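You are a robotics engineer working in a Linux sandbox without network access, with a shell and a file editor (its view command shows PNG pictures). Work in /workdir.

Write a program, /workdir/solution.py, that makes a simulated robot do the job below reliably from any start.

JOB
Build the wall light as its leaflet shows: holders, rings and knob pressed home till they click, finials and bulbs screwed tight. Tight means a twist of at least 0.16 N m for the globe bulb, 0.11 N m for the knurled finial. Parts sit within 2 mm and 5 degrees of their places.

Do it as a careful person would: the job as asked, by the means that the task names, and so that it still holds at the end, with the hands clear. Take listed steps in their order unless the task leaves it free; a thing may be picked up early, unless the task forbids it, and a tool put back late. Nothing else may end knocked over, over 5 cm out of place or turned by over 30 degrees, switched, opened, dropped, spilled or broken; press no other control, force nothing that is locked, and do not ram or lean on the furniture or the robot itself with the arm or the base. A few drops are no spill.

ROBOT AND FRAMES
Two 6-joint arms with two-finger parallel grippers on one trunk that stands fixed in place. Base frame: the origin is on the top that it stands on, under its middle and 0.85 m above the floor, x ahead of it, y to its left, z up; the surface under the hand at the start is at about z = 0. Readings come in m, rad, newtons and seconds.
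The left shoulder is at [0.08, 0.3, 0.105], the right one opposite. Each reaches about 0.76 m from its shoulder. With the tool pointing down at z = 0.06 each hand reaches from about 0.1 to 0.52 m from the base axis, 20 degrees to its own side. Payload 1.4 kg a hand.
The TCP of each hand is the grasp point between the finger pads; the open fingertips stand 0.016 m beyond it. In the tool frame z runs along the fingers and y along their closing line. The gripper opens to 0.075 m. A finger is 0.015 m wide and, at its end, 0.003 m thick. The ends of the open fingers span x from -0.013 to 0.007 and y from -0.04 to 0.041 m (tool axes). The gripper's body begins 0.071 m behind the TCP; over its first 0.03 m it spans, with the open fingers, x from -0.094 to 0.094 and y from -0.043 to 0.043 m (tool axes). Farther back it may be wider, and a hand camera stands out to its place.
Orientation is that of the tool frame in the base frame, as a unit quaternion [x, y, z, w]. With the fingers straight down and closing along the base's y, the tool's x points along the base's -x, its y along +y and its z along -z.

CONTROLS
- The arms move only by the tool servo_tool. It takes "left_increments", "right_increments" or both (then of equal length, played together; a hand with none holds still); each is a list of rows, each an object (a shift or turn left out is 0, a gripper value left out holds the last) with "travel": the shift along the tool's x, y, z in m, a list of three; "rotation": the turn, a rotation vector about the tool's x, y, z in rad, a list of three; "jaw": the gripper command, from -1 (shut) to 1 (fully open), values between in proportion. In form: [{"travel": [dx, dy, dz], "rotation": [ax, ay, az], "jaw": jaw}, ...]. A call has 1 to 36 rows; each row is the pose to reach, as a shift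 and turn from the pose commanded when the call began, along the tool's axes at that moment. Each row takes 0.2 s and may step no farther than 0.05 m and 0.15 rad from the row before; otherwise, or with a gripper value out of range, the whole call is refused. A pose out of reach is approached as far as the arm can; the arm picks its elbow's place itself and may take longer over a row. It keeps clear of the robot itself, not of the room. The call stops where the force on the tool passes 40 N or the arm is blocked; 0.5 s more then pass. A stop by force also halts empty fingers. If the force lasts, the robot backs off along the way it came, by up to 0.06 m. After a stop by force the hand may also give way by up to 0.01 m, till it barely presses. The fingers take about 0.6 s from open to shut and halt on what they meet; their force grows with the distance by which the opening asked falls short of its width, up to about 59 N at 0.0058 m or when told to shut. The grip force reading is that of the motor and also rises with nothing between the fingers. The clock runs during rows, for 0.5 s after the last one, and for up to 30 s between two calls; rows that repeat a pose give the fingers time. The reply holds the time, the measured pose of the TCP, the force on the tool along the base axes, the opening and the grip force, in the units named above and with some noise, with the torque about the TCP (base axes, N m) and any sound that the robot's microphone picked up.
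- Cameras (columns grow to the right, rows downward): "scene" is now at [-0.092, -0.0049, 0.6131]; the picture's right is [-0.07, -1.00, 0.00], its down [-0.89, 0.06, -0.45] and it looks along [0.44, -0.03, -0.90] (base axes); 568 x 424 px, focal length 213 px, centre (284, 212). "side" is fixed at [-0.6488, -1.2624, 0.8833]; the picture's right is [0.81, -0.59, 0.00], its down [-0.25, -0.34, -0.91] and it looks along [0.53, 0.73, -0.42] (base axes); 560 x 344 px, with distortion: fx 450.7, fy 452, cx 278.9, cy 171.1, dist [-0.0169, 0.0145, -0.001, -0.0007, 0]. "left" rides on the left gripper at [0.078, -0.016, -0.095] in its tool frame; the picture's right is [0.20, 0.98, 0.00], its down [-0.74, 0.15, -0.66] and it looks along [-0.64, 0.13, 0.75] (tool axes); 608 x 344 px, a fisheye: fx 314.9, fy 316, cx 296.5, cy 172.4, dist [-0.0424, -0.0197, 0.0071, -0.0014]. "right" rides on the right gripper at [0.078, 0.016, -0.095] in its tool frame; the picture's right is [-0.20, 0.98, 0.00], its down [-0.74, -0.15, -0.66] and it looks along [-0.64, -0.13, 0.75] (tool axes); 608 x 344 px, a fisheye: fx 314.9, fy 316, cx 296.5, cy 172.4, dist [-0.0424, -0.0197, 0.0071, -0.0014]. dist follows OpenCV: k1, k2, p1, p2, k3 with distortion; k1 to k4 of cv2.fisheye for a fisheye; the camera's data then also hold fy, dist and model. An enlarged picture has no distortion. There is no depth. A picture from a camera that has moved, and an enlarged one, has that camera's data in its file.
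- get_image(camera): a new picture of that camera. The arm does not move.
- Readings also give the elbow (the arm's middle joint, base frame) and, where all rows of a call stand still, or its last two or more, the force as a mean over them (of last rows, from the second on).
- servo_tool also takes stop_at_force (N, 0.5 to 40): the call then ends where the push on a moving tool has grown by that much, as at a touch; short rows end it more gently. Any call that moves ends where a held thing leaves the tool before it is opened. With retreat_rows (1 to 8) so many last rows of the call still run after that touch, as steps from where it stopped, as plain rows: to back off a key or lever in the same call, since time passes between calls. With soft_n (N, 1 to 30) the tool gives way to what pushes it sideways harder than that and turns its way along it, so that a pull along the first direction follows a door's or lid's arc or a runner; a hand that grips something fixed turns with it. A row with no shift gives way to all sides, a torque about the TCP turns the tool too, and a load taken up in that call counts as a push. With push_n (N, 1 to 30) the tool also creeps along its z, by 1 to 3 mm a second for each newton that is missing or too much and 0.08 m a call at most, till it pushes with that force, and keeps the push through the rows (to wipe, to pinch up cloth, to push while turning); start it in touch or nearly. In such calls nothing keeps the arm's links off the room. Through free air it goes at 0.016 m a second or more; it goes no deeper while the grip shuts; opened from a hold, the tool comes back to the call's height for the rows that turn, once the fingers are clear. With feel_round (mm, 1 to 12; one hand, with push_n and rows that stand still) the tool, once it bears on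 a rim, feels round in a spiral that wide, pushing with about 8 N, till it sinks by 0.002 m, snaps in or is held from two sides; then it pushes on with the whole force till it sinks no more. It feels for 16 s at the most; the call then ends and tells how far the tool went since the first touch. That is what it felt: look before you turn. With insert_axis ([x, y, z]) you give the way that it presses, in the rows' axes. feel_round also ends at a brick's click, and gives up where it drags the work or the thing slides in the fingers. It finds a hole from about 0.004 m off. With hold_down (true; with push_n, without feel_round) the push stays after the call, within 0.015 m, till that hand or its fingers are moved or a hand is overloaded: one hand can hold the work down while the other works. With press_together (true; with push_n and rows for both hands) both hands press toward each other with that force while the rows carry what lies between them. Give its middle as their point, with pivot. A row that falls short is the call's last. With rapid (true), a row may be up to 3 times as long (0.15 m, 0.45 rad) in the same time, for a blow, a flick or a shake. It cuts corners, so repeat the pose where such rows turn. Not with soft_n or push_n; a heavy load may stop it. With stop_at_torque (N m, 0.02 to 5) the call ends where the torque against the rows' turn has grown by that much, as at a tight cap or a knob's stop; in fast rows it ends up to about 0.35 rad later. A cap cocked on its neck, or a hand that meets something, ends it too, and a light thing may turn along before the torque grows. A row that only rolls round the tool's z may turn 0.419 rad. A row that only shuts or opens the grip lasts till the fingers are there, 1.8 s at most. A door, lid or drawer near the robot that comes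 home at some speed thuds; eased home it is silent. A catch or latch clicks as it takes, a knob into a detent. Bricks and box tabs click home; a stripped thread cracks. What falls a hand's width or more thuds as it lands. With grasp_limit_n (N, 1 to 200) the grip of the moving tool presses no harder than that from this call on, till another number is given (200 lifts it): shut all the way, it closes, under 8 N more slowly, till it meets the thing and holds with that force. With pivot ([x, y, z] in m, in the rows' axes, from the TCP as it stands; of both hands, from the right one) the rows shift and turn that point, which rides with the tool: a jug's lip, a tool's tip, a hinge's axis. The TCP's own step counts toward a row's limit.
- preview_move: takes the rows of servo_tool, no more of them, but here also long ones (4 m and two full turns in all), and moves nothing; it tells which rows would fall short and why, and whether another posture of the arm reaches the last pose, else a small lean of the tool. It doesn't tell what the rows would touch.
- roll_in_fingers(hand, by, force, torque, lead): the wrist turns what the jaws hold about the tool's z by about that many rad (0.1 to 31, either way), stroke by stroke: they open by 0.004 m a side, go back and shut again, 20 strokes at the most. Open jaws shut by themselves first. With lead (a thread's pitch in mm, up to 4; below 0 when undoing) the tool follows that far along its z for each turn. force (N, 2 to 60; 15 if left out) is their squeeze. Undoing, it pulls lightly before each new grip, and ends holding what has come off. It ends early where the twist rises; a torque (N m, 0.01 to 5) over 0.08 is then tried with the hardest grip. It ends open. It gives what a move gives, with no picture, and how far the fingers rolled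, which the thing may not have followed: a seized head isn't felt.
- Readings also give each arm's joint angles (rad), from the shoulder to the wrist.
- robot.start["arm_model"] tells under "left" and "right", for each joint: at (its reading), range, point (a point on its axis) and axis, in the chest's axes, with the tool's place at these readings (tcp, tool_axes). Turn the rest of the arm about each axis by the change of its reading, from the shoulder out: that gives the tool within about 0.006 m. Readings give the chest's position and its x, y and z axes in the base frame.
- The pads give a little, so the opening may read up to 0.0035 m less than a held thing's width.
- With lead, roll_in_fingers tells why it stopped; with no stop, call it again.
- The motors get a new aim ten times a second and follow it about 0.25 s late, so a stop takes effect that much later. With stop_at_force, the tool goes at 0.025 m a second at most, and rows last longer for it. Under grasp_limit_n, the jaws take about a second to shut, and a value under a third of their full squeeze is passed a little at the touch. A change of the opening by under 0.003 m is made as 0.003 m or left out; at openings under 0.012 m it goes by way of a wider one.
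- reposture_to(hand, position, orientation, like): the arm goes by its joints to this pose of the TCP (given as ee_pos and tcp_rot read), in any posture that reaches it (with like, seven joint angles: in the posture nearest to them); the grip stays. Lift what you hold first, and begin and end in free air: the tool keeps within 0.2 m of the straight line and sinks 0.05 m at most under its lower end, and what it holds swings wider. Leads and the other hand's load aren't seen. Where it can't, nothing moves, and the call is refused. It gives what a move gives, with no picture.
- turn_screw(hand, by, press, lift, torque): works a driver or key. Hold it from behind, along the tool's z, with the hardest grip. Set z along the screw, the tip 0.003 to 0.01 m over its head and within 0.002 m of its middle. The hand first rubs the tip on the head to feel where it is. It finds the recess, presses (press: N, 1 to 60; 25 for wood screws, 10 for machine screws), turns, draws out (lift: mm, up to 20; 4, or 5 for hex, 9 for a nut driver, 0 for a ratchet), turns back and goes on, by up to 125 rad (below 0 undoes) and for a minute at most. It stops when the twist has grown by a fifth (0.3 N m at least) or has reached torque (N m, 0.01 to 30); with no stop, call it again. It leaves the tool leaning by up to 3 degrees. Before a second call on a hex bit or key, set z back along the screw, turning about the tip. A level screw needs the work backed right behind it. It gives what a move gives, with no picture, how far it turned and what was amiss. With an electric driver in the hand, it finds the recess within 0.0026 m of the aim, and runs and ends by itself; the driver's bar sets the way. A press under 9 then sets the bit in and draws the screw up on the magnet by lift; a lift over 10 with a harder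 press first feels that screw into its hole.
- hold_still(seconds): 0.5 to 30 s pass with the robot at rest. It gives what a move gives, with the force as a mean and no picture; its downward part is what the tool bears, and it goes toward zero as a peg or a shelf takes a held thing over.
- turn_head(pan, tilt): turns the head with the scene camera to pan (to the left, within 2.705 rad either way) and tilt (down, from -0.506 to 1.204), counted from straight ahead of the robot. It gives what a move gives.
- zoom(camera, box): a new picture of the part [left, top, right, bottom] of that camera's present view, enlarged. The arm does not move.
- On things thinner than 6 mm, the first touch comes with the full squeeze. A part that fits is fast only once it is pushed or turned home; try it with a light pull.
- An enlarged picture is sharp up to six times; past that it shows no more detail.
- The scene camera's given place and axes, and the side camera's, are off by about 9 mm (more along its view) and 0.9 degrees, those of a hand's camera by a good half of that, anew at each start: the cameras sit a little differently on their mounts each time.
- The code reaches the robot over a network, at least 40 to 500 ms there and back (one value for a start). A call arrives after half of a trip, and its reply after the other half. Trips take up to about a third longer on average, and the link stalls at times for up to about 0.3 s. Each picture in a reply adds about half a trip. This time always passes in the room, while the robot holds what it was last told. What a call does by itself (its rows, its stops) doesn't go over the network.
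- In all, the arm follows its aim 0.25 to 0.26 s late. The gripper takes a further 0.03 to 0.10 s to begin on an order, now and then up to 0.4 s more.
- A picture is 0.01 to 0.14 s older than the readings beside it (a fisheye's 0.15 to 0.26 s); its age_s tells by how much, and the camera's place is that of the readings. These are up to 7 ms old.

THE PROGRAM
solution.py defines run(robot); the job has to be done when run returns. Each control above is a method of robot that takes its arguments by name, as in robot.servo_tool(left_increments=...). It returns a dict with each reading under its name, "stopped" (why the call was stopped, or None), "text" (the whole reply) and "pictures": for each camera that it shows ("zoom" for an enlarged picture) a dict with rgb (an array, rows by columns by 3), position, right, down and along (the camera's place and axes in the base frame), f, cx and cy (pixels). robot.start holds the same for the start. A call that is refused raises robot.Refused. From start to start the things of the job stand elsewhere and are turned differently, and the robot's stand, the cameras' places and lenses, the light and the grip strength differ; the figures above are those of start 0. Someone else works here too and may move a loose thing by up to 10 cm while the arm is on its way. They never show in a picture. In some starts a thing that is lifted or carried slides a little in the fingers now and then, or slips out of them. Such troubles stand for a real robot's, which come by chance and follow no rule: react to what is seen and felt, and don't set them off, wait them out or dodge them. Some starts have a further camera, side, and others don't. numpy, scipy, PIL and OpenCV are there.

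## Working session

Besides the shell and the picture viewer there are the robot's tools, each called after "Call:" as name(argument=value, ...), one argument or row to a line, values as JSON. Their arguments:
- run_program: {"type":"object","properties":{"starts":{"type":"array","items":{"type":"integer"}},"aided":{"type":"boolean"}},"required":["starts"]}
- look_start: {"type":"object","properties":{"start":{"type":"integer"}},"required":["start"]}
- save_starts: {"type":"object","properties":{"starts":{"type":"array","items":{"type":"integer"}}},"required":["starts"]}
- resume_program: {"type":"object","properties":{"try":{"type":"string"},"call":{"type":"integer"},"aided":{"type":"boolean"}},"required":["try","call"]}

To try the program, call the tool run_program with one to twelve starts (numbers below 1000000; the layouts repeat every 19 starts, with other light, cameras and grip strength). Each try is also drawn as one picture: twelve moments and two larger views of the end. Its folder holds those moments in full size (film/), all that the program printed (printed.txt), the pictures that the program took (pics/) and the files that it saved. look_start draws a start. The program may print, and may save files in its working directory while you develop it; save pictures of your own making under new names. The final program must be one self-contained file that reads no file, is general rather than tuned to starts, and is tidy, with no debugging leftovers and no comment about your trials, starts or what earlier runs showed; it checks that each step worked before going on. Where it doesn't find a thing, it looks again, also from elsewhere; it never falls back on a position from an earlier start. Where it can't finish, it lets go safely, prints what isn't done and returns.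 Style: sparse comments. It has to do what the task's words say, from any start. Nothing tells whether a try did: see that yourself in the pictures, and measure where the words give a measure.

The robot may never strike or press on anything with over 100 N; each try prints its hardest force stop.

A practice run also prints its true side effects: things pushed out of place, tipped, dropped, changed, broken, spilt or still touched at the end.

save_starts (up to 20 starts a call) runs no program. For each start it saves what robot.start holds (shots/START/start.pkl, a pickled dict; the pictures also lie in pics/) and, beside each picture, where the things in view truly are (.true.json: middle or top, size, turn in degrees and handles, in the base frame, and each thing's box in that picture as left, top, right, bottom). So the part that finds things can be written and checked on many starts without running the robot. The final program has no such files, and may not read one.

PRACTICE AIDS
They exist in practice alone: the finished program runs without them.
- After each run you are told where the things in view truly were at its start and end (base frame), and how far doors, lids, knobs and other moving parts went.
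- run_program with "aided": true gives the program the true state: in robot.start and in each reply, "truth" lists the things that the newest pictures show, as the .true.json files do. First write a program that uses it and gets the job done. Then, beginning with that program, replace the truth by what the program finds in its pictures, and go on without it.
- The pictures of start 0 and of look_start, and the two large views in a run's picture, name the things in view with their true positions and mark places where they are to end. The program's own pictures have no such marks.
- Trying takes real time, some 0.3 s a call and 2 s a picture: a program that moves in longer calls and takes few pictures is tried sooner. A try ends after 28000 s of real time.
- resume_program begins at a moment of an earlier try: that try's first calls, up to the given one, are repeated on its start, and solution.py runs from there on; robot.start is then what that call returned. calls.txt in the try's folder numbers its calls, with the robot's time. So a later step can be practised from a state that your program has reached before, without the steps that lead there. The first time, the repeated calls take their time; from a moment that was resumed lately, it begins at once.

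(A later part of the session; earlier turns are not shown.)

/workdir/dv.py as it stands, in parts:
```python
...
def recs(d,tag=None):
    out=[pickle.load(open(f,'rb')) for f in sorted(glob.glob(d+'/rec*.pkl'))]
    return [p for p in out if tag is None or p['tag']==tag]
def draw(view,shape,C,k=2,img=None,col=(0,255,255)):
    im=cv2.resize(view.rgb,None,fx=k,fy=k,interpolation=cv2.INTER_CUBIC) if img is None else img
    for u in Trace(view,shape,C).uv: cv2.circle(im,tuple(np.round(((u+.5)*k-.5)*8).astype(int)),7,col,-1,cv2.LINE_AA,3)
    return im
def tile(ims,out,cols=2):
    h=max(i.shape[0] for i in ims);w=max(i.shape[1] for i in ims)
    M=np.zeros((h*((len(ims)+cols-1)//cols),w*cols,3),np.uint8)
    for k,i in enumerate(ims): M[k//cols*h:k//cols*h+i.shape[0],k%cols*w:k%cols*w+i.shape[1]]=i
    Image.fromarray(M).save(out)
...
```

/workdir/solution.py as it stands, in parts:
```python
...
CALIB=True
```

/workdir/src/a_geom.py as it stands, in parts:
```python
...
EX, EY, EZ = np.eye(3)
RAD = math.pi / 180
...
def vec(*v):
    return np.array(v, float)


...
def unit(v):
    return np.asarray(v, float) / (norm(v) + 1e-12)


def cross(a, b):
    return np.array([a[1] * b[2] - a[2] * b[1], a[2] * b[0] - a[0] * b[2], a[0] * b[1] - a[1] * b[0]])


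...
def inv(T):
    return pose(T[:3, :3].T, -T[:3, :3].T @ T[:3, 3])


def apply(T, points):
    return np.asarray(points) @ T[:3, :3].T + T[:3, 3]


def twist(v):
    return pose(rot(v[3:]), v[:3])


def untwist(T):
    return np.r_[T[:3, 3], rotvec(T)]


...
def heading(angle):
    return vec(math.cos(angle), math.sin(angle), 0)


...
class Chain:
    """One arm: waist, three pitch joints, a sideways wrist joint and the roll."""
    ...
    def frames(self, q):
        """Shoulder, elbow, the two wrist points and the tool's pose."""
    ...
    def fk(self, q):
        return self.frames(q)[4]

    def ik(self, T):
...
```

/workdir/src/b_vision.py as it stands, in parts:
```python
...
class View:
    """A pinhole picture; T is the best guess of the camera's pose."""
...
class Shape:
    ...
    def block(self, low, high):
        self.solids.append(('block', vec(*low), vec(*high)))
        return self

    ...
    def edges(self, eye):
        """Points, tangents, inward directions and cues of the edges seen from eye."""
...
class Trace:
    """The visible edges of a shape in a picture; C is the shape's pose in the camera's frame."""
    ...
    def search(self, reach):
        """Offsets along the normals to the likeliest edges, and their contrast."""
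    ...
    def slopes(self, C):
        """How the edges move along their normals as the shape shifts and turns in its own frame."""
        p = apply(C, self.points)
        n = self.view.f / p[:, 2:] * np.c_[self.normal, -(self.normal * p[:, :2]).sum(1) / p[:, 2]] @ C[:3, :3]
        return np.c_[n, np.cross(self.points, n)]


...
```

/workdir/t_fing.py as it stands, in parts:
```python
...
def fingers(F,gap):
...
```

```bash
cd /workdir && cat > t_cal4.py <<'EOF'
exec(open('dv.py').read())
from scipy.optimize import least_squares
out=pickle.load(open('tmp/bf8.pkl','rb'))
st=pickle.load(open('shots/0/start.pkl','rb'))
def grav(c,q):
    sh,el,wr,ce,T=c.frames(q); o=heading(-c.side*q[0]); l=heading(math.pi/2-c.side*q[0])
    hand=apply(T,(-0.044,0,-0.11)); ms=[((sh+el)/2,1.2),((el+wr)/2,1.0),((wr+ce)/2,0.75),(hand,0.8)]
    tq=lambda p,a,mm: sum(cross(x-p,-EZ*9.8*m)@a for x,m in mm)
    a5=c.side*cross(unit(ce-wr),l)
    return vec(0,tq(sh,l,ms),tq(el,l,ms[1:]),tq(wr,l,ms[2:]),tq(ce,a5,ms[3:]),0)
def jac(c,q):
    T=c.fk(q); return np.array([untwist(inv(T)@c.fk(q+1e-5*e))/1e-5 for e in np.eye(6)]).T
def adj(T):
    R,p=T[:3,:3],T[:3,3]; K=np.array([[0,-p[2],p[1]],[p[2],0,-p[0]],[-p[1],p[0],0]])
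    return np.block([[R,K@R],[np.zeros((3,3)),R]])
SETS={}
for d in sorted(set(o['d'] for o in out)):
  s=pickle.load(open('shots/%s/start.pkl'%d.split('start')[1],'rb'))
  for h in ('left','right'):
    O=[o for o in out if o['d']==d and o['cam']==h]
    c=Chain(s['arm_model'][h],vec(*s['chest position']))
    E=[inv(c.fk(o['q']))@o['told'] for o in O]
    eye=E[0]@twist(np.mean([untwist(inv(E[0])@e) for e in E],0))
    prev=vec(0,-0.1,1.55,1.3,math.pi/2,0)
    for o in O:
        o['qq']=c.ik(o['told']@inv(eye)); o['dir']=np.clip((o['qq']-prev)/0.02,-1,1); prev=o['qq']; o['g']=grav(c,o['qq']); o['lag']=c.ik(o['cmd'])-o['qq']
    SETS[d,h]=(c,eye,O)
def feats(o,t):
    q=o['qq']-vec(0,.4,1.4,.8,1.57,0)
    return {'dir':o['dir'],'g':o['g'],'q':q,'q2':q*q,'sg':np.tanh(o['g']/.05),'s':np.sin(o['qq']),'c':np.cos(o['qq']),'s2':np.sin(2*o['qq']),'c2':np.cos(2*o['qq']),'lag':o['lag']*10}[t]
def solve(c,eye,O,terms,base=False,sig=.03):
    n=21+6*len(terms)
    def model(x,o):
        q=o['qq']+x[:6]
        for k,t in enumerate(terms): q=q+x[21+6*k:27+6*k]*feats(o,t)
        return twist(x[15:21])@c.fk(q)@twist(x[6:12])@eye@o['C']
    def res(x):
        r=[]
        for o in O:
            e=untwist(inv(o['B']@twist([x[12],x[13],0,0,0,x[14]]))@model(x,o)); r+=list(e*[1e3,1e3,1e3,200,200,200]*2)
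        return np.r_[r,x[:6]/.1,x[6:9]/.01,x[9:12]/.02,x[12:14]/.0005,x[14]/.005,x[15:21]/(.01 if base else 1e-5),x[21:]/sig]
    s=least_squares(res,np.zeros(n),method='lm',max_nfev=n*8); m=6*len(O)
    J=s.jac; Hi=np.linalg.inv(J.T@J); loo=[]
    for i in range(len(O)):
        Ji=J[6*i:6*i+6]; loo.append(np.linalg.solve(np.eye(6)-Ji@Hi@Ji.T,s.fun[6*i:6*i+6]))
    return s.x,np.array(loo)/2/[1,1,1,200*RAD,200*RAD,200*RAD]
if __name__=='__main__':
  for terms,base in (([],0),([],1),(['dir'],0),(['g'],0),(['q'],0),(['dir','g'],0),(['dir','g','q'],0),(['dir','g','s','c'],0),(['dir','g','s','c'],1),(['dir','g','sg','s','c','s2','c2'],0)):
    print(terms,base)
    for key in [k for k in SETS if len(SETS[k][2])>30][:4]:
        x,e=solve(*SETS[key],terms,base); print('   ',key[0][-7:],np.round(np.sqrt((e**2).mean(0)),2))
EOF
OMP_NUM_THREADS=1 timeout 570 python3 t_cal4.py
```

```text
[] 0
    _start0 [1.13 1.98 1.06 0.5  0.29 0.25]
    start15 [1.34 1.36 0.95 0.43 0.47 0.19]
    start17 [1.33 1.18 0.93 0.35 0.18 0.18]
    _start2 [0.58 0.97 0.92 0.45 0.22 0.19]
[] 1
    _start0 [0.74 0.99 0.43 0.16 0.11 0.16]
    start15 [0.61 0.74 0.51 0.22 0.18 0.16]
    start17 [0.48 0.63 0.44 0.28 0.15 0.17]
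    _start2 [0.49 0.74 0.49 0.37 0.16 0.19]
['dir'] 0
    _start0 [1.25 1.66 1.08 0.5  0.29 0.18]
    start15 [1.32 1.36 0.88 0.43 0.41 0.16]
    start17 [1.34 1.14 1.02 0.36 0.19 0.12]
    _start2 [0.67 0.93 0.85 0.45 0.22 0.11]
['g'] 0
    _start0 [1.36 1.84 1.13 0.38 0.27 0.25]
    start15 [1.14 1.35 0.79 0.36 0.3  0.21]
    start17 [0.84 1.04 0.97 0.32 0.22 0.18]
    _start2 [0.72 1.04 0.67 0.44 0.19 0.19]
['q'] 0
    _start0 [1.3  1.86 1.23 0.35 0.27 0.27]
    start15 [1.22 1.37 0.83 0.34 0.31 0.22]
    start17 [1.15 1.07 1.05 0.34 0.23 0.16]
    _start2 [0.71 0.98 0.66 0.45 0.21 0.24]
['dir', 'g'] 0
    _start0 [1.38 1.47 1.14 0.4  0.29 0.21]
    start15 [1.06 1.35 0.79 0.37 0.3  0.2 ]
    start17 [0.85 1.04 0.99 0.34 0.22 0.11]
    _start2 [0.82 0.99 0.69 0.44 0.18 0.11]
['dir', 'g', 'q'] 0
    _start0 [1.35 1.24 1.36 0.37 0.28 0.22]
    start15 [0.9  1.19 0.82 0.37 0.29 0.18]
    start17 [0.86 0.96 1.06 0.34 0.23 0.14]
    _start2 [0.63 0.89 0.68 0.44 0.22 0.19]
['dir', 'g', 's', 'c'] 0
    _start0 [1.43 1.18 1.35 0.35 0.3  0.21]
    start15 [0.88 1.25 0.82 0.38 0.27 0.19]
    start17 [0.9  1.02 1.05 0.32 0.24 0.16]
    _start2 [0.66 0.94 0.7  0.41 0.22 0.21]
['dir', 'g', 's', 'c'] 1
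    _start0 [0.5  0.48 0.4  0.16 0.11 0.09]
    start15 [0.44 0.5  0.48 0.18 0.13 0.1 ]
    start17 [0.38 0.5  0.52 0.2  0.12 0.09]
    _start2 [0.44 0.58 0.46 0.34 0.13 0.1 ]
['dir', 'g', 'sg', 's', 'c', 's2', 'c2'] 0
    _start0 [1.43 1.13 1.18 0.33 0.29 0.22]
    start15 [1.   1.23 0.86 0.39 0.26 0.19]
    start17 [1.03 0.91 1.16 0.3  0.26 0.16]
    _start2 [0.74 1.03 0.65 0.41 0.26 0.19]
```

```bash
cd /workdir && cat > t_cal5.py <<'EOF'
exec(open('t_cal4.py').read().split("if __name__")[0])
for key in SETS:
    x,e=solve(*SETS[key],['dir','g'],1,sig=.004)
    print(key[0][-7:],key[1],len(e),'loo',np.round(np.sqrt((e**2).mean(0)),2)); print('    dq',np.round(x[:6]/RAD,1),'eye',np.round(x[6:9]*1e3,1),np.round(x[9:12]/RAD,2),'base',np.round((apply(twist(x[15:21]),SETS[key][0].base)-SETS[key][0].base)*1e3,1),np.round(x[18:21]/RAD,2),'dir',np.round(x[21:27]*1e3,1),'g',np.round(x[28:32]*1e3,1))
EOF
OMP_NUM_THREADS=1 timeout 570 python3 t_cal5.py
```

```text
_start0 left 36 loo [0.56 0.49 0.36 0.15 0.11 0.1 ]
    dq [-1.   1.  -0.9  4.6 -2.7  3.9] eye [ 3.4  3.7 -4.2] [ 0.22  0.2  -0.19] base [ 14.1   6.8 -11.3] [ 0.12 -1.62 -0.23] dir [-2.8 -0.6 -0.5 -0.2 -0.5 -1. ] g [ 0.2  0.8  3.7 11.5]
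_start0 right 16 loo [0.77 0.69 0.41 0.13 0.18 0.14]
    dq [-0.3  1.  -0.2  2.7 -1.4 -0.8] eye [0.5 6.1 1.8] [ 0.21  0.33 -0.09] base [12.  -3.1 -6.3] [-0.56 -1.36  0.21] dir [-2.1 -0.4 -0.3 -0.5 -0.4 -2. ] g [ 0.3  1.2 -0.   5. ]
start12 left 14 loo [0.85 0.65 0.44 0.24 0.19 0.18]
    dq [ 0.2 -0.4 -0.7 -1.8  1.5  2.4] eye [ 1.7 -0.9  5.2] [-0.11  0.42 -0.09] base [-6.  -1.7 -3.8] [-0.29 -0.46  0.07] dir [-3.  -4.6 -3.7 -2.7 -2.  -4.3] g [1.1 4.1 4.7 2.3]
start12 right 16 loo [0.53 1.09 0.92 0.38 0.12 0.14]
    dq [ 0.2  0.5 -0.1  3.2  0.7 -0.8] eye [ 2.2 -0.2 -0.8] [-0.24 -0.23 -0.03] base [11.8 -0.2 -5.4] [-0.58 -1.12  0.21] dir [-3.6 -1.2 -0.3 -1.  -1.7 -0.7] g [ 0.6 -1.   3.3  8.7]
start15 left 36 loo [0.39 0.58 0.46 0.2  0.13 0.11]
    dq [-0.2  0.7  0.2  1.3  0.4  0.1] eye [0.4 5.  3.5] [-0.13  0.08 -0.05] base [ 5.2  0.4 -7.5] [-0.33 -1.35 -0.12] dir [-2.6 -0.6 -0.1 -0.6 -0.8 -1. ] g [ 0.7  0.1  5.1 10.7]
start15 right 16 loo [1.04 0.88 0.92 0.22 0.22 0.36]
    dq [ 0.9 -0.8 -1.2 -1.2  3.4 -1.2] eye [ 1.9 -0.2 -4.7] [ 0.07  0.04 -0.05] base [-6.2  6.4 -2.7] [-0.41  0.05 -0.07] dir [-1.6 -1.8 -1.4 -0.8 -0.8 -2.8] g [1.6 1.9 2.5 9.4]
start17 left 36 loo [0.43 0.48 0.46 0.25 0.12 0.08]
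    dq [-0.6  0.3 -0.2  3.   0.5 -2.2] eye [ 0.4  6.3 -2.9] [-0.48 -0.2   0.03] base [12.  -3.7 -5.8] [ 0.17 -0.64 -0.21] dir [-2.5 -0.7 -0.2 -0.5 -0.7 -0.6] g [ 0.6  1.1  5.6 13.4]
start17 right 16 loo [0.67 0.44 0.84 0.14 0.19 0.2 ]
    dq [-0.2  1.  -1.4  5.  -0.7 -1.3] eye [-1.8 -1.1  7.8] [-0.57  0.19 -0.04] base [21.3 -2.7 -6.4] [ 0.33 -1.38  0.36] dir [-2.5 -0.8  0.1 -0.1 -0.7 -0.6] g [ 0.4  4.6 -2.7  9.9]
_start2 left 36 loo [0.44 0.56 0.4  0.35 0.14 0.08]
    dq [ 0.8  0.4 -0.4 -4.1  0.6  0.6] eye [-1.5 -0.7  7.3] [ 0.14  0.31 -0.01] base [-14.6   2.9  -1.2] [-0.07 -0.68  0.21] dir [-2.7 -0.   0.5 -0.7 -0.8 -1. ] g [ 0.7  2.3  3.  11.8]
_start2 right 16 loo [0.88 0.8  0.53 0.21 0.21 0.19]
    dq [ 0.1  0.6 -1.6 -0.2  1.4  2.4] eye [ 2.3 -0.3 12.8] [-0.33  0.47  0.1 ] base [-7.4  0.6 -4. ] [-0.52 -0.89 -0.09] dir [-2.6 -0.3 -0.1 -0.8 -0.5 -1.7] g [ 0.5  2.6  1.5 10.4]
_start5 left 36 loo [0.45 0.44 0.42 0.16 0.15 0.1 ]
    dq [ 0.3  0.2 -0.1 -0.6  1.5  3.1] eye [-7.3 -2.6 -2.2] [-0.01 -0.11 -0.1 ] base [-3.5  0.3 -3.1] [ 0.03 -0.65  0.04] dir [-2.5 -0.1  0.2  0.1 -0.5 -0.6] g [ 0.7  1.1  5.1 13.5]
_start5 right 16 loo [0.9  0.54 0.52 0.23 0.16 0.16]
    dq [-0.4  1.  -1.4 -1.2 -2.1 -1.4] eye [ 6.1  7.5 -9.1] [ 0.4  -0.11 -0.13] base [-6.2 -5.1 -0.5] [-0.44 -0.54 -0.1 ] dir [-2.9 -0.3 -0.8 -1.  -0.9  0.2] g [0.3 2.9 5.1 8. ]
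_start9 left 23 loo [0.59 0.71 0.57 0.34 0.14 0.08]
    dq [-0.5  0.6  1.2  0.5 -1.9 -1.7] eye [-4.4  0.7  9.7] [-0.3   0.21  0.06] base [ 5.9  1.4 -4.9] [ 0.03 -1.24 -0.12] dir [-3.1 -1.4 -0.6 -2.1 -1.1 -0.5] g [ 0.8 -1.7  7.1  6.3]
_start9 right 16 loo [0.8  0.68 0.93 0.27 0.2  0.14]
    dq [-0.6  0.9 -0.9 -4.3 -2.   4. ] eye [ 0.2 -1.6 -3. ] [0.17 0.22 0.17] base [-21.1  -4.6   1.9] [-0.31 -0.41 -0.34] dir [-2.3  0.6 -0.1  0.8 -2.5 -0.2] g [-0.1  1.   3.3  3. ]
```

```bash
cd /workdir && cat > t_v.py <<'EOF'
exec(open('t_fing.py').read().split("if __name__")[0])
rs=recs('runs/008_start2','fingers'); its=[i for i in pickle.load(open('tmp/fing.pkl','rb')) if i['d']=='runs/008_start2']
ims=[]
for p,i in list(zip(rs,its))[:3]:
    v=View(p); print(p['f'],p['cx'],p['cy'],p['opening'])
    v.rgb=(255*(v.rgb/255)**0.6).astype(np.uint8)
    ims.append(draw(v,fingers(F,i['gap']),i['C'],1))
tile(ims,'tmp/a.png',3)
EOF
python3 t_v.py
```

```text
628.3 307.7 344.9 0.011
628.3 307.7 344.9 0.041
628.3 307.7 344.9 0.075
```

View /workdir/tmp/a.png

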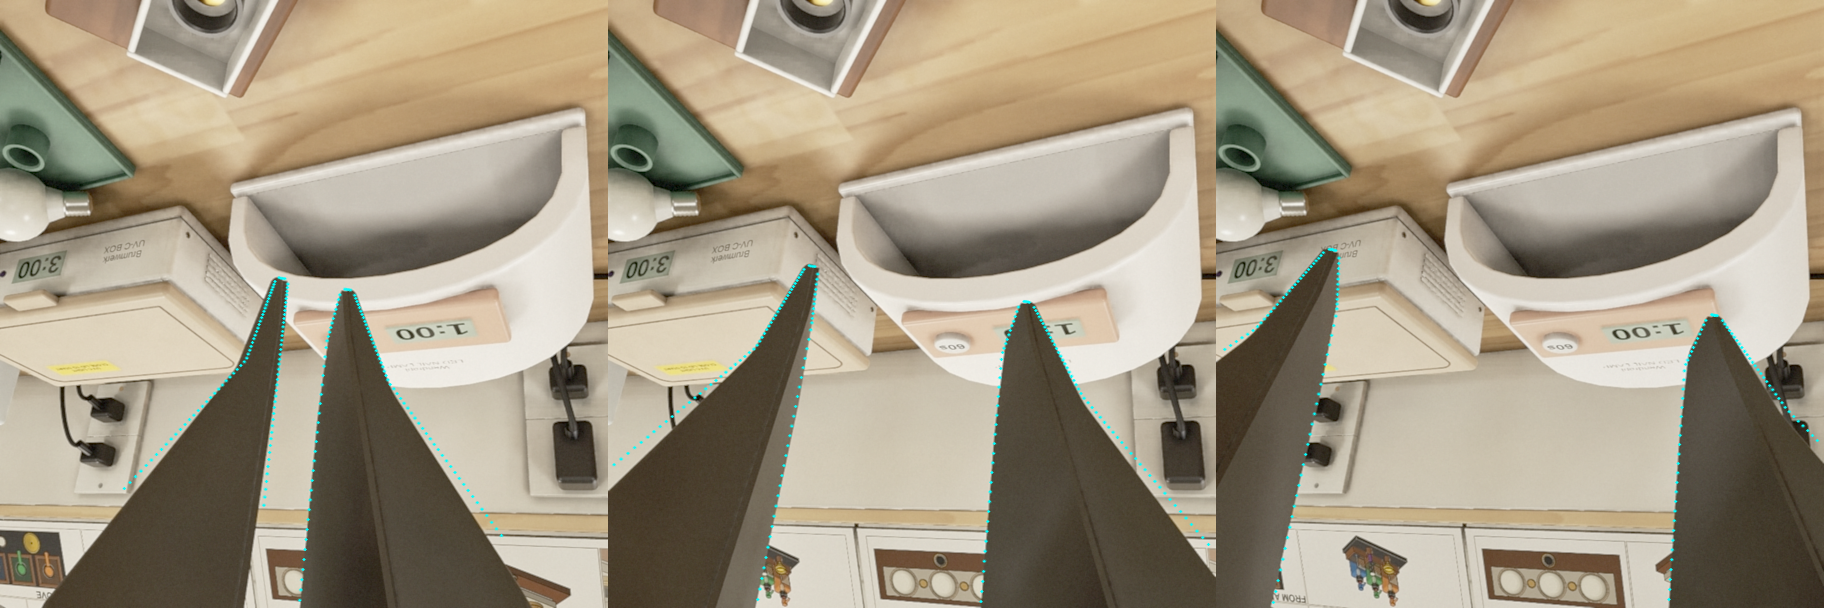

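```bash
cd /workdir && cat > ba.py <<'EOF'
exec(open('dv.py').read())
def bundle(make,D,free,items,poses,rounds=((6,)*3+(4,)*3+(2.5,)*4),verbose=True,dsig=.003):
    """items: dict(view,key,[arg],[cover],[pre]); poses[key]=dict(T, T0, hold(6x6)). C=pre@T."""
    from scipy.spatial import cKDTree
    D=dict(D); D0=dict(D); keys=list(poses); n=len(free); N=n+6*len(keys)
    for reach in rounds:
        H=np.zeros((N,N)); b=np.zeros(N); qs=[]; cache={}
        H[:n,:n]+=np.eye(n)/dsig**2; b[:n]+=np.array([D0[k]-D[k] for k in free])/dsig**2
        for it in items:
            a=it.get('arg',())
            if a not in cache: cache[a]=(make(D,*a),[make({**D,k:D[k]+2e-6},*a) for k in free])
            base,pert=cache[a]
            v=it['view']; C=it['C']=it.get('pre',np.eye(4))@poses[it['key']]['T']; tr=Trace(v,base,C,it.get('cover'))
            if len(tr.points)<10: continue
            o,g=tr.search(reach); J=tr.slopes(C); eye=inv(C)[:3,3]; K=[]
            for s in pert:
                sol=s.solids; s.solids=[]; pts=s.edges(eye)[0]; s.solids=sol
                dist,j=cKDTree(pts).query(tr.points); dp=(pts[j]-tr.points)/2e-6; dp[dist>2e-5]=0
                K.append((J[:,:3]*dp).sum(1))
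            A=np.c_[np.array(K).reshape(n,len(o)).T,J]; k=keys.index(it['key']); idx=np.r_[:n,n+6*k:n+6*k+6]
            w=np.clip((g-.03)/.1,0,1)/(1+(o/(.35*reach))**2)**2*0.3
            H[np.ix_(idx,idx)]+=A.T@(A*w[:,None]); b[idx]+=A.T@(w*o)
            it['q']=np.mean((abs(o)<1.2)&(g>.05)); qs.append(it['q'])
        for k,key in enumerate(keys):
            p=poses[key]; s=slice(n+6*k,n+6*k+6); hold=p.get('hold',np.diag([1e2]*3+[1]*3)); H[s,s]+=hold
            if 'T0' in p: b[s]-=hold@untwist(inv(p['T0'])@p['T'])
        d=np.linalg.solve(H,b)
        for k,x in zip(free,d): D[k]+=x
        for k,key in enumerate(keys): poses[key]['T']=poses[key]['T']@twist(d[n+6*k:n+6*k+6])
    sd=dict(zip(free,np.sqrt(np.diag(np.linalg.inv(H)))))
    if verbose: print('q %.2f'%np.mean(qs),' '.join('%s=%.2f%s'%(k,D[k]*1000,'(%.2f)'%(sd[k]*1e3) if k in sd else '') for k in D))
    return D
EOF
cat > t_fing2.py <<'EOF'
exec(open('t_cal4.py').read().split("if __name__")[0])
exec(open('t_fing.py').read().split("if __name__")[0])
F.update(oy=.0165,ey=0.)
old=pickle.load(open('tmp/fing.pkl','rb'))
items=[];poses={}
for (d,h),(c,eye,O) in SETS.items():
    x,e=solve(c,eye,O,['dir','g'],1,sig=.004); E=twist(x[6:12])@eye
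    rs=[p for p in recs(d,'fingers') if p['cam']==h]
    s=(.0007 if len(O)>30 else .002)
    S=np.c_[np.diag([s]*3+[.002]*3),vec(0,.044,0,0,0,1)*.01]
    poses[d,h]=dict(T=[o for o in old if o['d']==d and o['cam']==h][2]['C'],T0=inv(E),hold=np.linalg.inv(S@S.T),nom=inv(eye))
    for p,g in zip(rs,(.075*.15,.075*.55,.075)): items.append(dict(view=View(p),key=(d,h),arg=(g,)))
free=['ax','ay','az','tw','kx','ky','kz','ox','oy','ix','iy','cx','cy','cz','dy']
F=bundle(fingers,F,free,items,poses,rounds=(10,10,8,6,6,4,4,3,2.5,2.5,2.5))
for k,p in poses.items():
    e=untwist(inv(p['T0'])@p['T']); n=untwist(inv(p['nom'])@p['T']); print(k,np.round(e[:3]*1e3,1),np.round(e[3:]/RAD,2),'vs nominal',np.round(n[:3]*1e3,1),np.round(n[3:]/RAD,2))
print(np.round([i['q'] for i in items],2))
pickle.dump((F,poses),open('tmp/F.pkl','wb'))
tile([draw(i['view'],fingers(F,*i['arg']),i['C'],1)[200:] for i in items[24:27]],'tmp/a.png',3)
EOF
OMP_NUM_THREADS=1 timeout 570 python3 t_fing2.py
```

```text
q 0.80 ax=5.49(0.26) ay=-0.28(0.04) az=14.64(0.28) tw=3.22(0.04) kx=5.44(0.25) ky=7.63(0.04) kz=-12.40(0.28) ox=5.41(0.27) oy=19.19(0.13) ix=4.19(0.70) iy=2.16(0.07) cx=-7.77(0.39) cy=-0.41(0.05) cz=11.69(0.37) dx=-50.00 dy=2.42(0.05) ey=0.00
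('runs/008_start0', 'left') [1.  0.2 0.3] [-0.08 -0.08  0.16] vs nominal [-2.4 -3.5  4.4] [-0.3  -0.29  0.35]
('runs/008_start0', 'right') [ 0.9  0.1 -0.4] [ 0.09 -0.03  0.61] vs nominal [ 0.5 -6.  -2.2] [-0.12 -0.37  0.7 ]
('runs/008_start12', 'left') [ 0.6 -0.1 -1.9] [-0.09 -0.05  0.44] vs nominal [-1.   0.9 -7.1] [ 0.01 -0.47  0.53]
('runs/008_start12', 'right') [ 0.8 -0.6 -2.5] [-0.14 -0.01  0.21] vs nominal [-1.5 -0.4 -1.7] [0.1  0.22 0.25]
('runs/008_start15', 'left') [ 0.2 -0.  -1. ] [ 0.04  0.04 -0.  ] vs nominal [-0.1 -5.1 -4.5] [ 0.17 -0.03  0.05]
('runs/008_start15', 'right') [ 0.1 -0.1 -2.1] [ 0.   -0.01  0.05] vs nominal [-1.8  0.1  2.6] [-0.06 -0.05  0.1 ]
('runs/008_start17', 'left') [ 0.4  0.1 -0.4] [ 0.03  0.02 -0.02] vs nominal [-0.1 -6.3  2.4] [ 0.51  0.22 -0.05]
('runs/008_start17', 'right') [ 0.7 -0.1  0.5] [-0.04 -0.02  0.18] vs nominal [ 2.5  1.1 -7.3] [ 0.53 -0.21  0.22]
('runs/008_start2', 'left') [ 0.4 -0.4 -0.5] [-0.04  0.02  0.04] vs nominal [ 2.   0.4 -7.8] [-0.18 -0.29  0.05]
('runs/008_start2', 'right') [ 0.4  0.2 -0.3] [ 0.07 -0.02  0.3 ] vs nominal [ -1.8   0.5 -13.1] [ 0.4 -0.5  0.2]
('runs/008_start5', 'left') [ 0.2 -0.4 -0.3] [ 0.05  0.04 -0.52] vs nominal [7.4 2.2 1.8] [ 0.06  0.16 -0.42]
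('runs/008_start5', 'right') [ 0.4 -0.1  0.8] [-0.01  0.03 -0.67] vs nominal [-5.6 -7.6  9.9] [-0.41  0.14 -0.54]
('runs/008_start9', 'left') [ 0.5  0.1 -1.8] [ 0.02 -0.03 -0.02] vs nominal [  5.   -0.5 -11.4] [ 0.32 -0.24 -0.09]
('runs/008_start9', 'right') [ 0.7 -0.1 -0.9] [ 0.02 -0.02  0.25] vs nominal [0.5 1.4 2.1] [-0.16 -0.24  0.08]
[0.64 0.76 0.56 0.82 0.82 0.71 0.9  0.85 0.84 0.86 0.78 0.81 0.65 0.71 0.8  0.89 0.86 0.82 0.69 0.77 0.84 0.88 0.84 0.86 0.88 0.79 0.83 0.71 0.77 0.49 0.88 0.86 0.83 0.88 0.89 0.83 0.85 0.84 0.84
 0.91 0.89 0.81]
```

View /workdir/tmp/a.png

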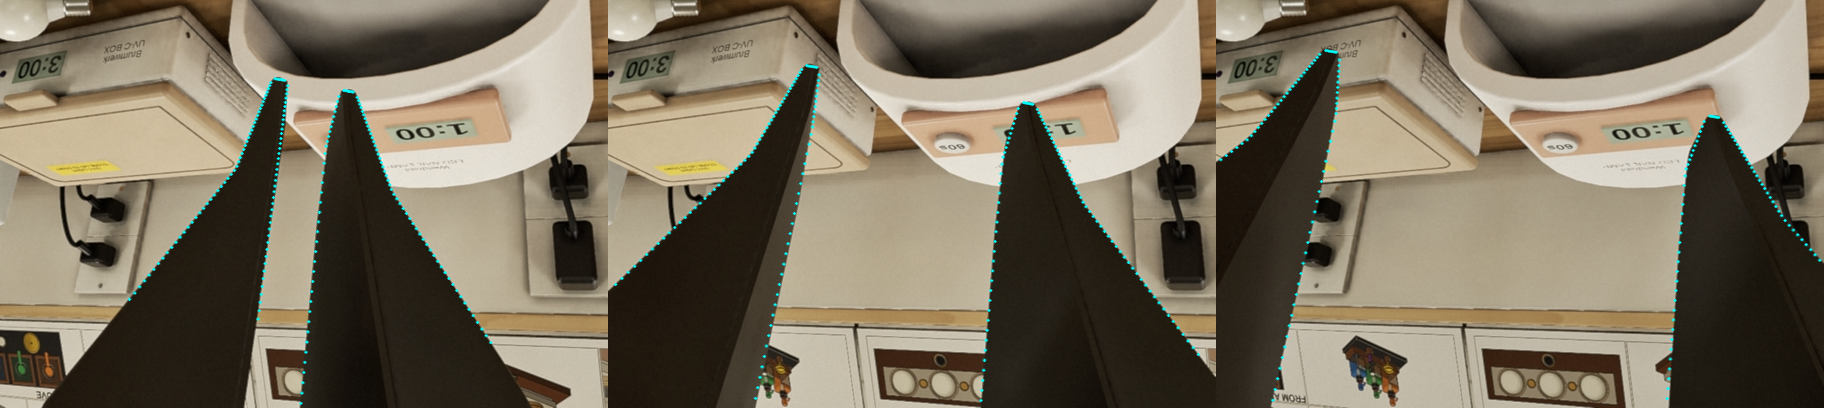

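```bash
cd /workdir
cat > t_v.py <<'EOF'
exec(open('dv.py').read())
rs=recs('runs/007_start0')
print([(i,p['tag'],p['cam'],round(p['f'])) for i,p in enumerate(rs)])
sel=[p for p in rs if p['tag'] in('rosette','finial','plate','holder_up','shade','ring','bulb','bulb_up')]
tile([cv2.resize(p['rgb'],None,fx=.62,fy=.62,interpolation=cv2.INTER_AREA) for p in sel],'tmp/a.png',5)
EOF
python3 t_v.py
```

```text
[(0, 'rosette', 'left', 1839), (1, 'rosette', 'left', 1857), (2, 'rosette', 'left', 1864), (3, 'rosette', 'left', 1839), (4, 'finial', 'left', 1139), (5, 'finial', 'left', 1158), (6, 'finial', 'left', 1168), (7, 'finial', 'left', 1144), (8, 'finial', 'left', 1148), (9, 'plate', 'left', 719), (10, 'plate', 'left', 719), (11, 'plate', 'left', 719), (12, 'plate', 'left', 705), (13, 'holder_up', 'left', 1705), (14, 'holder_up', 'left', 1731), (15, 'holder_up', 'left', 1710), (16, 'holder_up', 'left', 1723), (17, 'shade', 'right', 1432), (18, 'shade', 'right', 1431), (19, 'shade', 'right', 1430), (20, 'shade', 'right', 1424), (21, 'ring', 'right', 1919), (22, 'ring', 'right', 1944), (23, 'ring', 'right', 1928), (24, 'ring', 'right', 1944), (25, 'bulb', 'right', 1212), (26, 'bulb', 'right', 1402), (27, 'bulb', 'right', 1415), (28, 'bulb', 'right', 1210), (29, 'bulb_up', 'right', 1235), (30, 'bulb_up', 'right', 1451), (31, 'bulb_up', 'right', 1242), (32, 'scene', 'scene', 213), (33, 'gripy', 'scene', 1062), (34, 'grip-y', 'scene', 806), (35, 'gripx', 'scene', 695), (36, 'grip-x', 'scene', 740)]
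```

View /workdir/tmp/a.png

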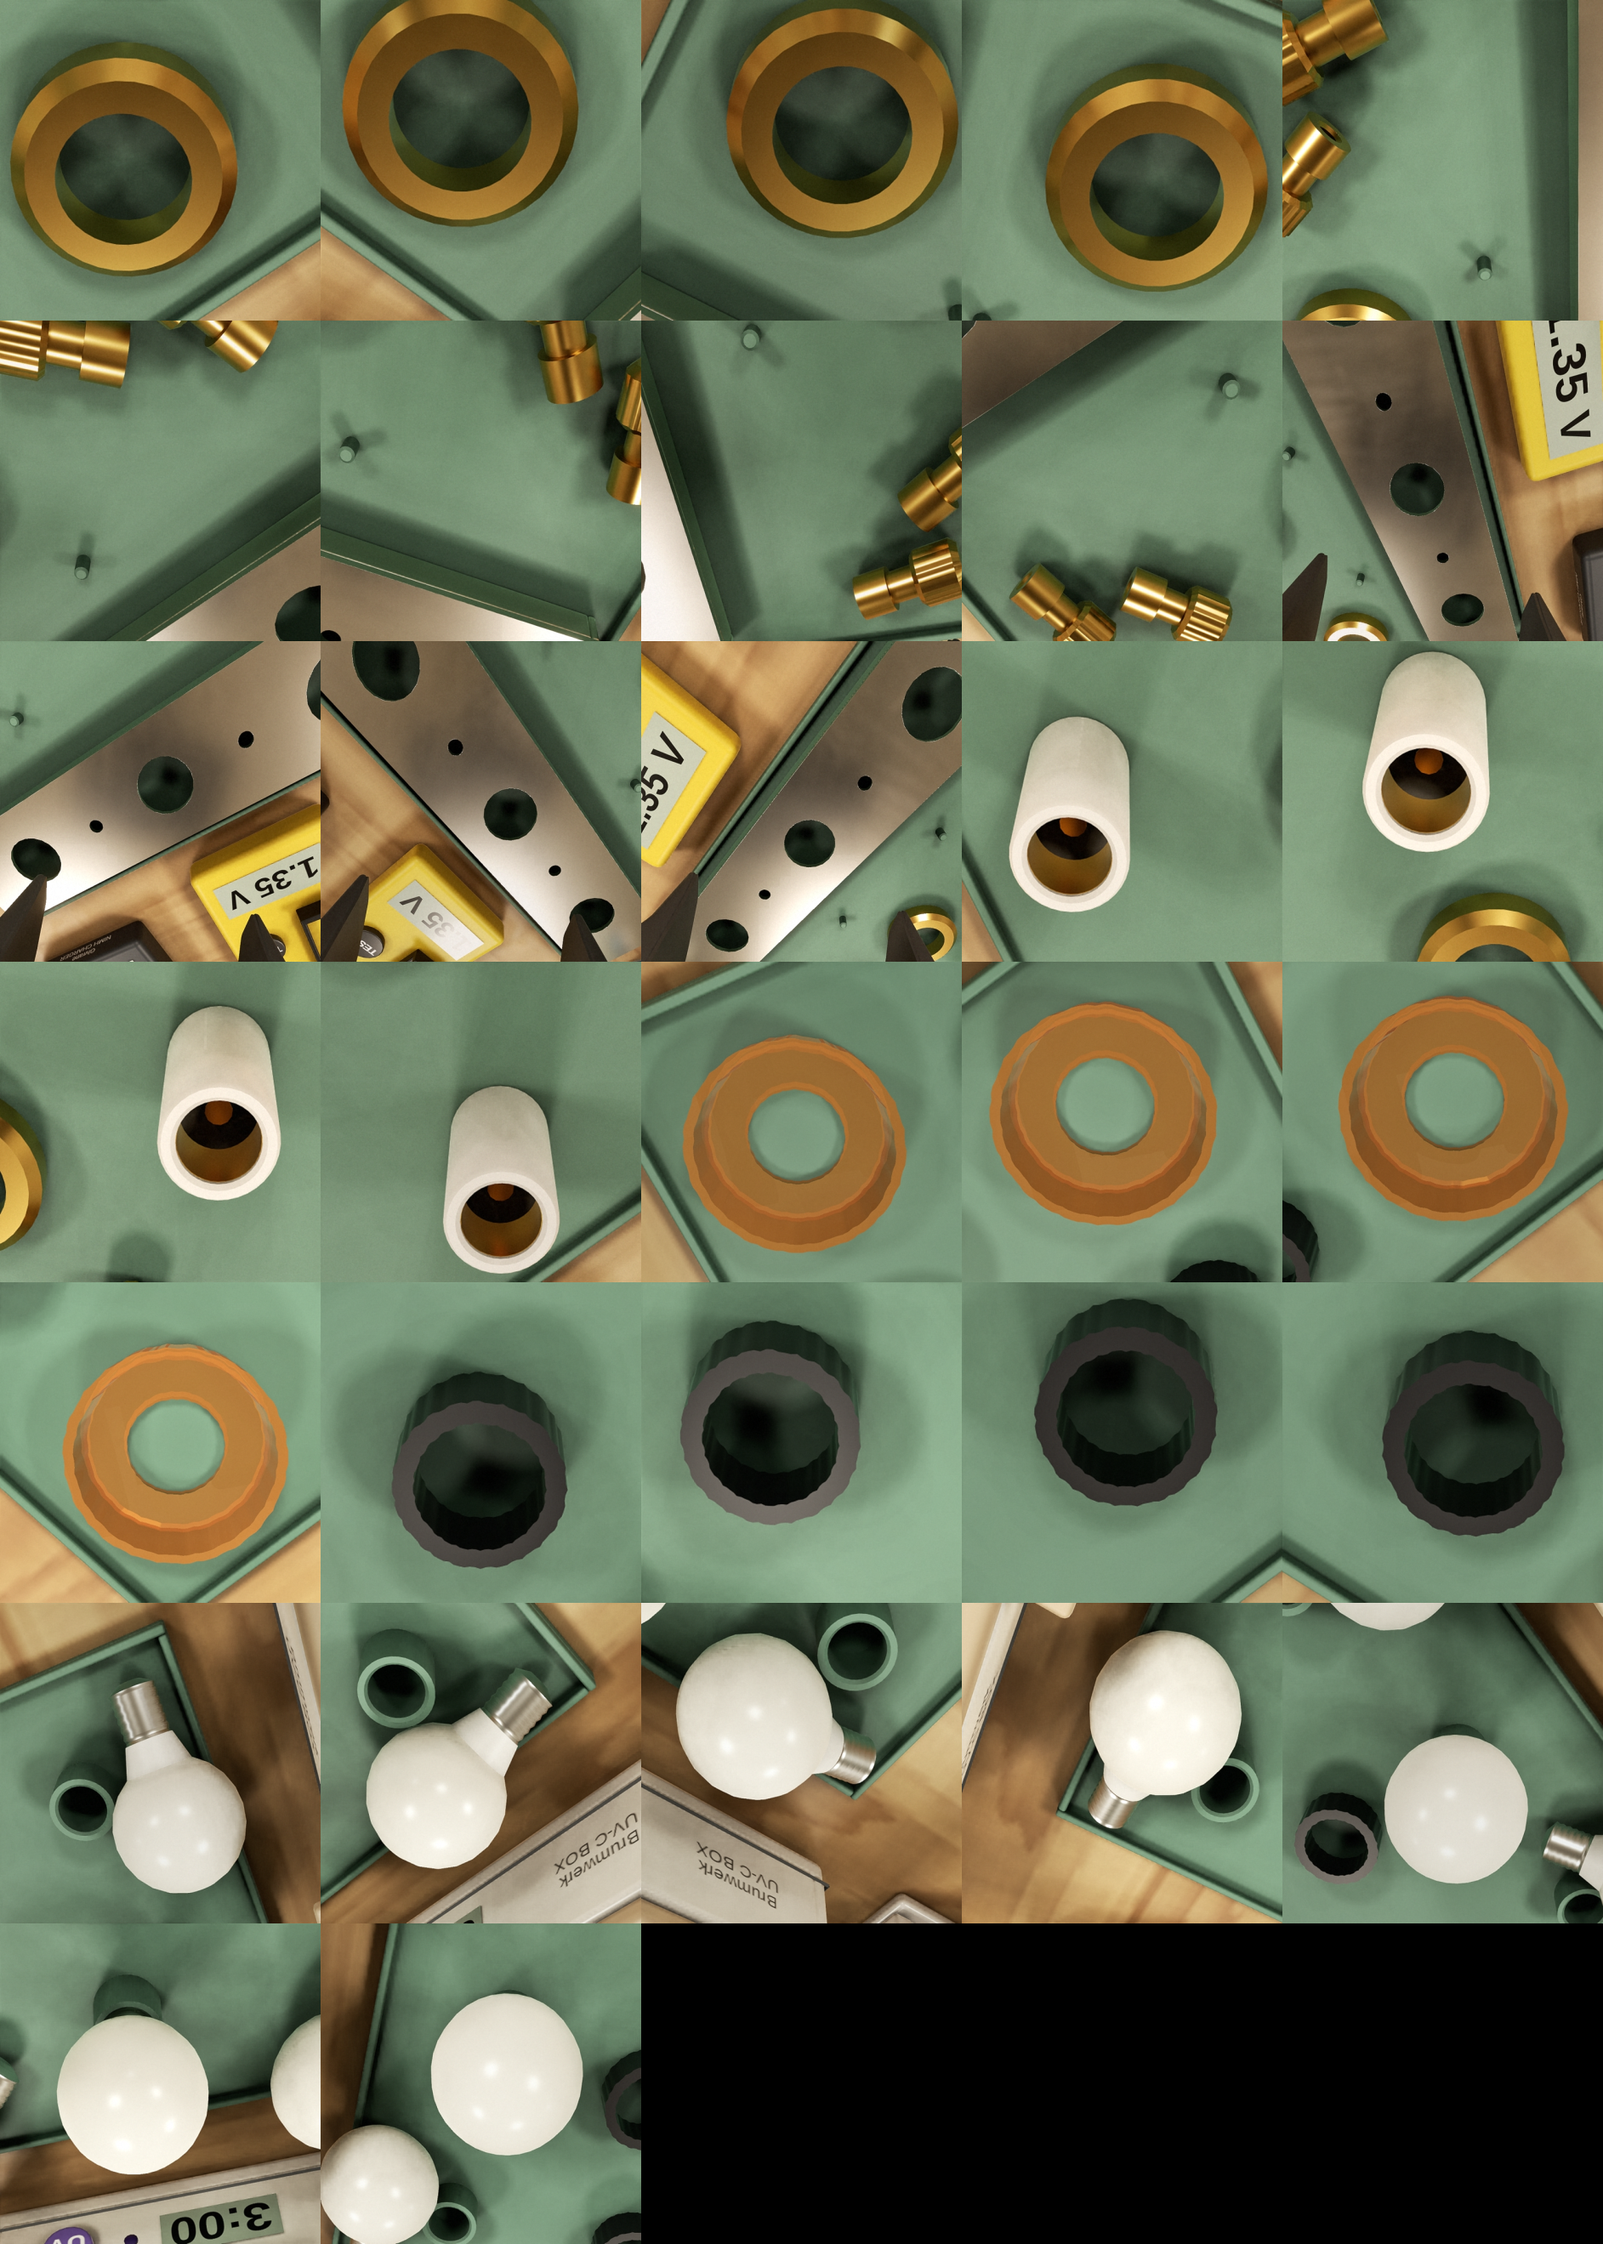

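```bash
cd /workdir && cat > t_lag.py <<'EOF'
exec(open('t_cal4.py').read().split("if __name__")[0])
for key,(c,eye,O) in SETS.items():
    if len(O)<30 and key[0][-1] not in '02': continue
    L=np.array([o['lag'] for o in O]); Dr=np.array([o['dir'] for o in O]); G=np.array([o['g'] for o in O])
    s=''
    for j in range(6):
        A=np.c_[Dr[:,j],G[:,j]+1e-9,np.ones(len(O))]; k=np.linalg.lstsq(A,L[:,j],rcond=1e-6)[0]
        s+=' | %.1f %.1f %.1f r%.1f'%(*(k*1e3),(L[:,j]-A@k).std()*1e3)
    print(key[0][-3:],key[1][0],s)
c,eye,O=SETS['runs/008_start2','left']
for o in O[:14]: print(np.round(o['dir']).astype(int),np.round(o['lag']*1e3,1),np.round((o['q']-o['qq'])*1e3,1),o['r']['left_ft_force'],o['r']['left_ft_torque'])
p=recs('runs/008_start2','fingers')[0]; print({k:v for k,v in p.items() if k in('position','right','down','along','age_s')})
EOF
OMP_NUM_THREADS=1 timeout 570 python3 t_lag.py; sed -n 1,12p runs/008_start2/calls.txt | cut -c1-200
```

```text
rt0 l  | 6.2 0.0 0.0 r2.1 | 8.9 -0.7 2.2 r4.0 | 8.7 -3.3 17.6 r4.4 | 4.6 -4.6 1.5 r5.5 | 7.9 -15.8 -0.2 r2.2 | 7.9 -0.0 -2.5 r4.0
rt0 r  | 4.1 0.0 0.2 r2.0 | 8.9 -0.6 0.9 r3.9 | 8.0 0.5 -1.2 r3.4 | 6.8 -6.9 2.3 r2.8 | 8.3 -9.2 -1.9 r2.5 | 7.5 0.0 0.1 r2.6
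t12 l  | 3.7 -0.0 -2.1 r2.8 | 5.4 -0.1 1.1 r2.6 | 7.8 -1.4 6.1 r2.8 | 4.7 -6.5 0.9 r3.3 | 7.3 -7.3 -2.1 r2.8 | 5.5 -0.0 -3.0 r4.1
t12 r  | 4.0 0.0 0.7 r2.4 | 11.6 -0.4 1.9 r7.7 | 10.2 -10.4 59.5 r15.6 | 7.6 0.7 -0.6 r9.1 | 6.6 -3.2 -1.3 r2.7 | 8.3 -0.0 -0.8 r2.8
t15 l  | 4.9 -0.0 -0.5 r2.2 | 6.7 0.4 -1.8 r3.6 | 8.9 2.1 -11.5 r3.6 | 7.6 -2.6 -0.1 r3.2 | 8.6 -10.5 -0.7 r2.7 | 9.0 0.0 0.2 r3.3
t17 l  | 5.4 -0.0 -0.8 r4.3 | 6.7 0.7 -2.6 r4.3 | 9.2 -0.4 0.2 r6.2 | 6.6 -1.6 -0.3 r4.8 | 7.2 -18.3 0.2 r2.9 | 6.2 -0.0 -0.2 r4.5
rt2 l  | 4.8 0.0 0.9 r4.8 | 5.1 0.8 -2.6 r4.5 | 9.3 -3.1 15.7 r7.0 | 3.4 2.0 -0.4 r6.4 | 9.0 -9.5 -0.0 r3.2 | 6.3 -0.0 -0.6 r5.7
rt2 r  | 3.2 0.0 2.0 r2.0 | 7.7 -0.2 -1.4 r5.6 | 7.7 8.0 -40.2 r8.0 | 10.3 10.2 -7.9 r3.9 | 7.1 -15.8 2.6 r1.5 | 9.0 -0.0 -0.9 r4.3
rt5 l  | 4.4 0.0 2.0 r3.1 | 7.0 0.2 -1.3 r4.5 | 9.5 -4.9 25.3 r4.1 | 6.9 3.2 -1.0 r2.6 | 7.2 -19.0 2.7 r2.8 | 6.3 0.0 3.5 r3.4
[1 1 1 1 1 1] [ 2.4  6.8 -9.3  5.4  5.9  4.1] [-0.4 -1.  -0.3 -0.4 -1.4 -3.8] [-1.7, 4.7, -3.7] [-0.08, 0.01, -0.06]
[-1 -1  1 -1 -1  0] [-4.3 -2.7  4.5 -5.4 -8.9 -3.5] [ 1.3  3.5 -3.6  1.4 -0.9  1.4] [3.8, -1.5, 4.2] [0.07, 0.06, -0.02]
[-1  0  1  1 -1  1] [-5.3 -4.6  8.4  1.7 -7.7  3.4] [-1.   1.3 -0.4 -0.7 -0.6  0.8] [1.4, -0.5, 3.2] [0.06, 0.01, -0.05]
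[ 1  1 -1  1  1 -1] [ 4.7  2.   0.3 -0.6  8.2 -8.8] [-1.9  1.5 -0.9  0.8  0.3 -0.7] [-0.5, 2.3, -1.6] [-0.05, 0.04, 0.0]
[-1 -1  1 -1 -1  1] [ -7.4  -5.8   9.8   6.4 -10.9  -5.7] [ 0.6  1.1 -0.4 -1.5  0.4  0.4] [1.3, -1.7, 0.6] [0.11, -0.03, 0.04]
[ 1  1 -1 -1  1 -1] [ 9.  -0.4 -2.9 -7.8 10.  -0.2] [-0.3 -0.5  0.3 -0.6 -0.5 -1. ] [1.2, 1.5, -0.7] [-0.08, 0.06, -0.03]
[ 1  1 -1  1  1 -1] [ 4.6  7.8 -9.1  5.5  8.6  2. ] [-1.4  0.1  1.1 -0.6  1.  -0.6] [1.0, 1.3, -0.1] [-0.02, 0.03, -0.05]
[-1 -1  1 -1 -1  1] [-1.2 -6.7  2.7  5.1 -7.9  4.2] [ 1.  -1.   1.2 -0.4  0.5  1.9] [4.2, -0.4, 3.1] [0.1, -0.05, -0.05]
[ 1 -1  1 -1  1  1] [ 2.5  3.4 -5.3  3.4 10.8  6.2] [-0.4 -0.5  1.3  1.3  1.3 -1.4] [1.0, -0.3, 2.1] [0.02, 0.1, -0.03]
[-1  1 -1  1 -1 -1] [ -4.4   0.7  -0.2  -1.8  -3.8 -10. ] [-0.3 -0.4  0.8 -0.2 -1.5 -0.6] [-2.7, 4.1, -2.1] [0.02, -0.05, 0.07]
[-1 -1 -1 -1  1  1] [ -0.2 -11.2  -2.3  -1.7   8.5   6.7] [-2.4  0.3 -1.5  1.3 -1.8 -0.4] [-0.6, 0.8, -3.2] [0.0, -0.02, -0.05]
[-1  1  0  1 -1 -1] [  0.3   2.6  -2.4   6.6 -11.4  -2.7] [ 1.1 -0.1  1.6 -1.6  0.1 -0.6] [-1.5, -2.8, -0.2] [0.05, 0.0, 0.08]
[ 1  1  0  1  1 -1] [  5.7   5.2  11.8 -10.    7.1  -9.2] [-0.7  1.2 -0.4 -1.8 -0.6 -1. ] [-0.7, 0.3, 0.4] [-0.01, 0.05, 0.05]
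[ 1 -1 -1 -1  1  1] [  4.3  -6.3 -14.3  -1.4   7.    4.7] [ 0.7 -0.5 -1.1  0.2 -0.6  1.6] [0.9, -0.2, -1.2] [0.05, 0.09, -0.04]
{'position': array([0.1916, 0.1922, 0.2742]), 'right': array([ 0.4   ,  0.9128, -0.0819]), 'down': array([ 0.4483, -0.1169,  0.8862]), 'along': array([ 0.7995, -0.3912, -0.456 ]), 'age_s': 0.212}
1 1.5 s servo_tool
2 3.1 s servo_tool
3 6.0 s servo_tool
4 9.1 s servo_tool
5 9.4 s zoom
6 9.8 s zoom
7 10.1 s zoom
8 10.5 s zoom
9 16.2 s servo_tool
10 16.5 s zoom
11 16.9 s zoom
12 17.3 s zoom
```

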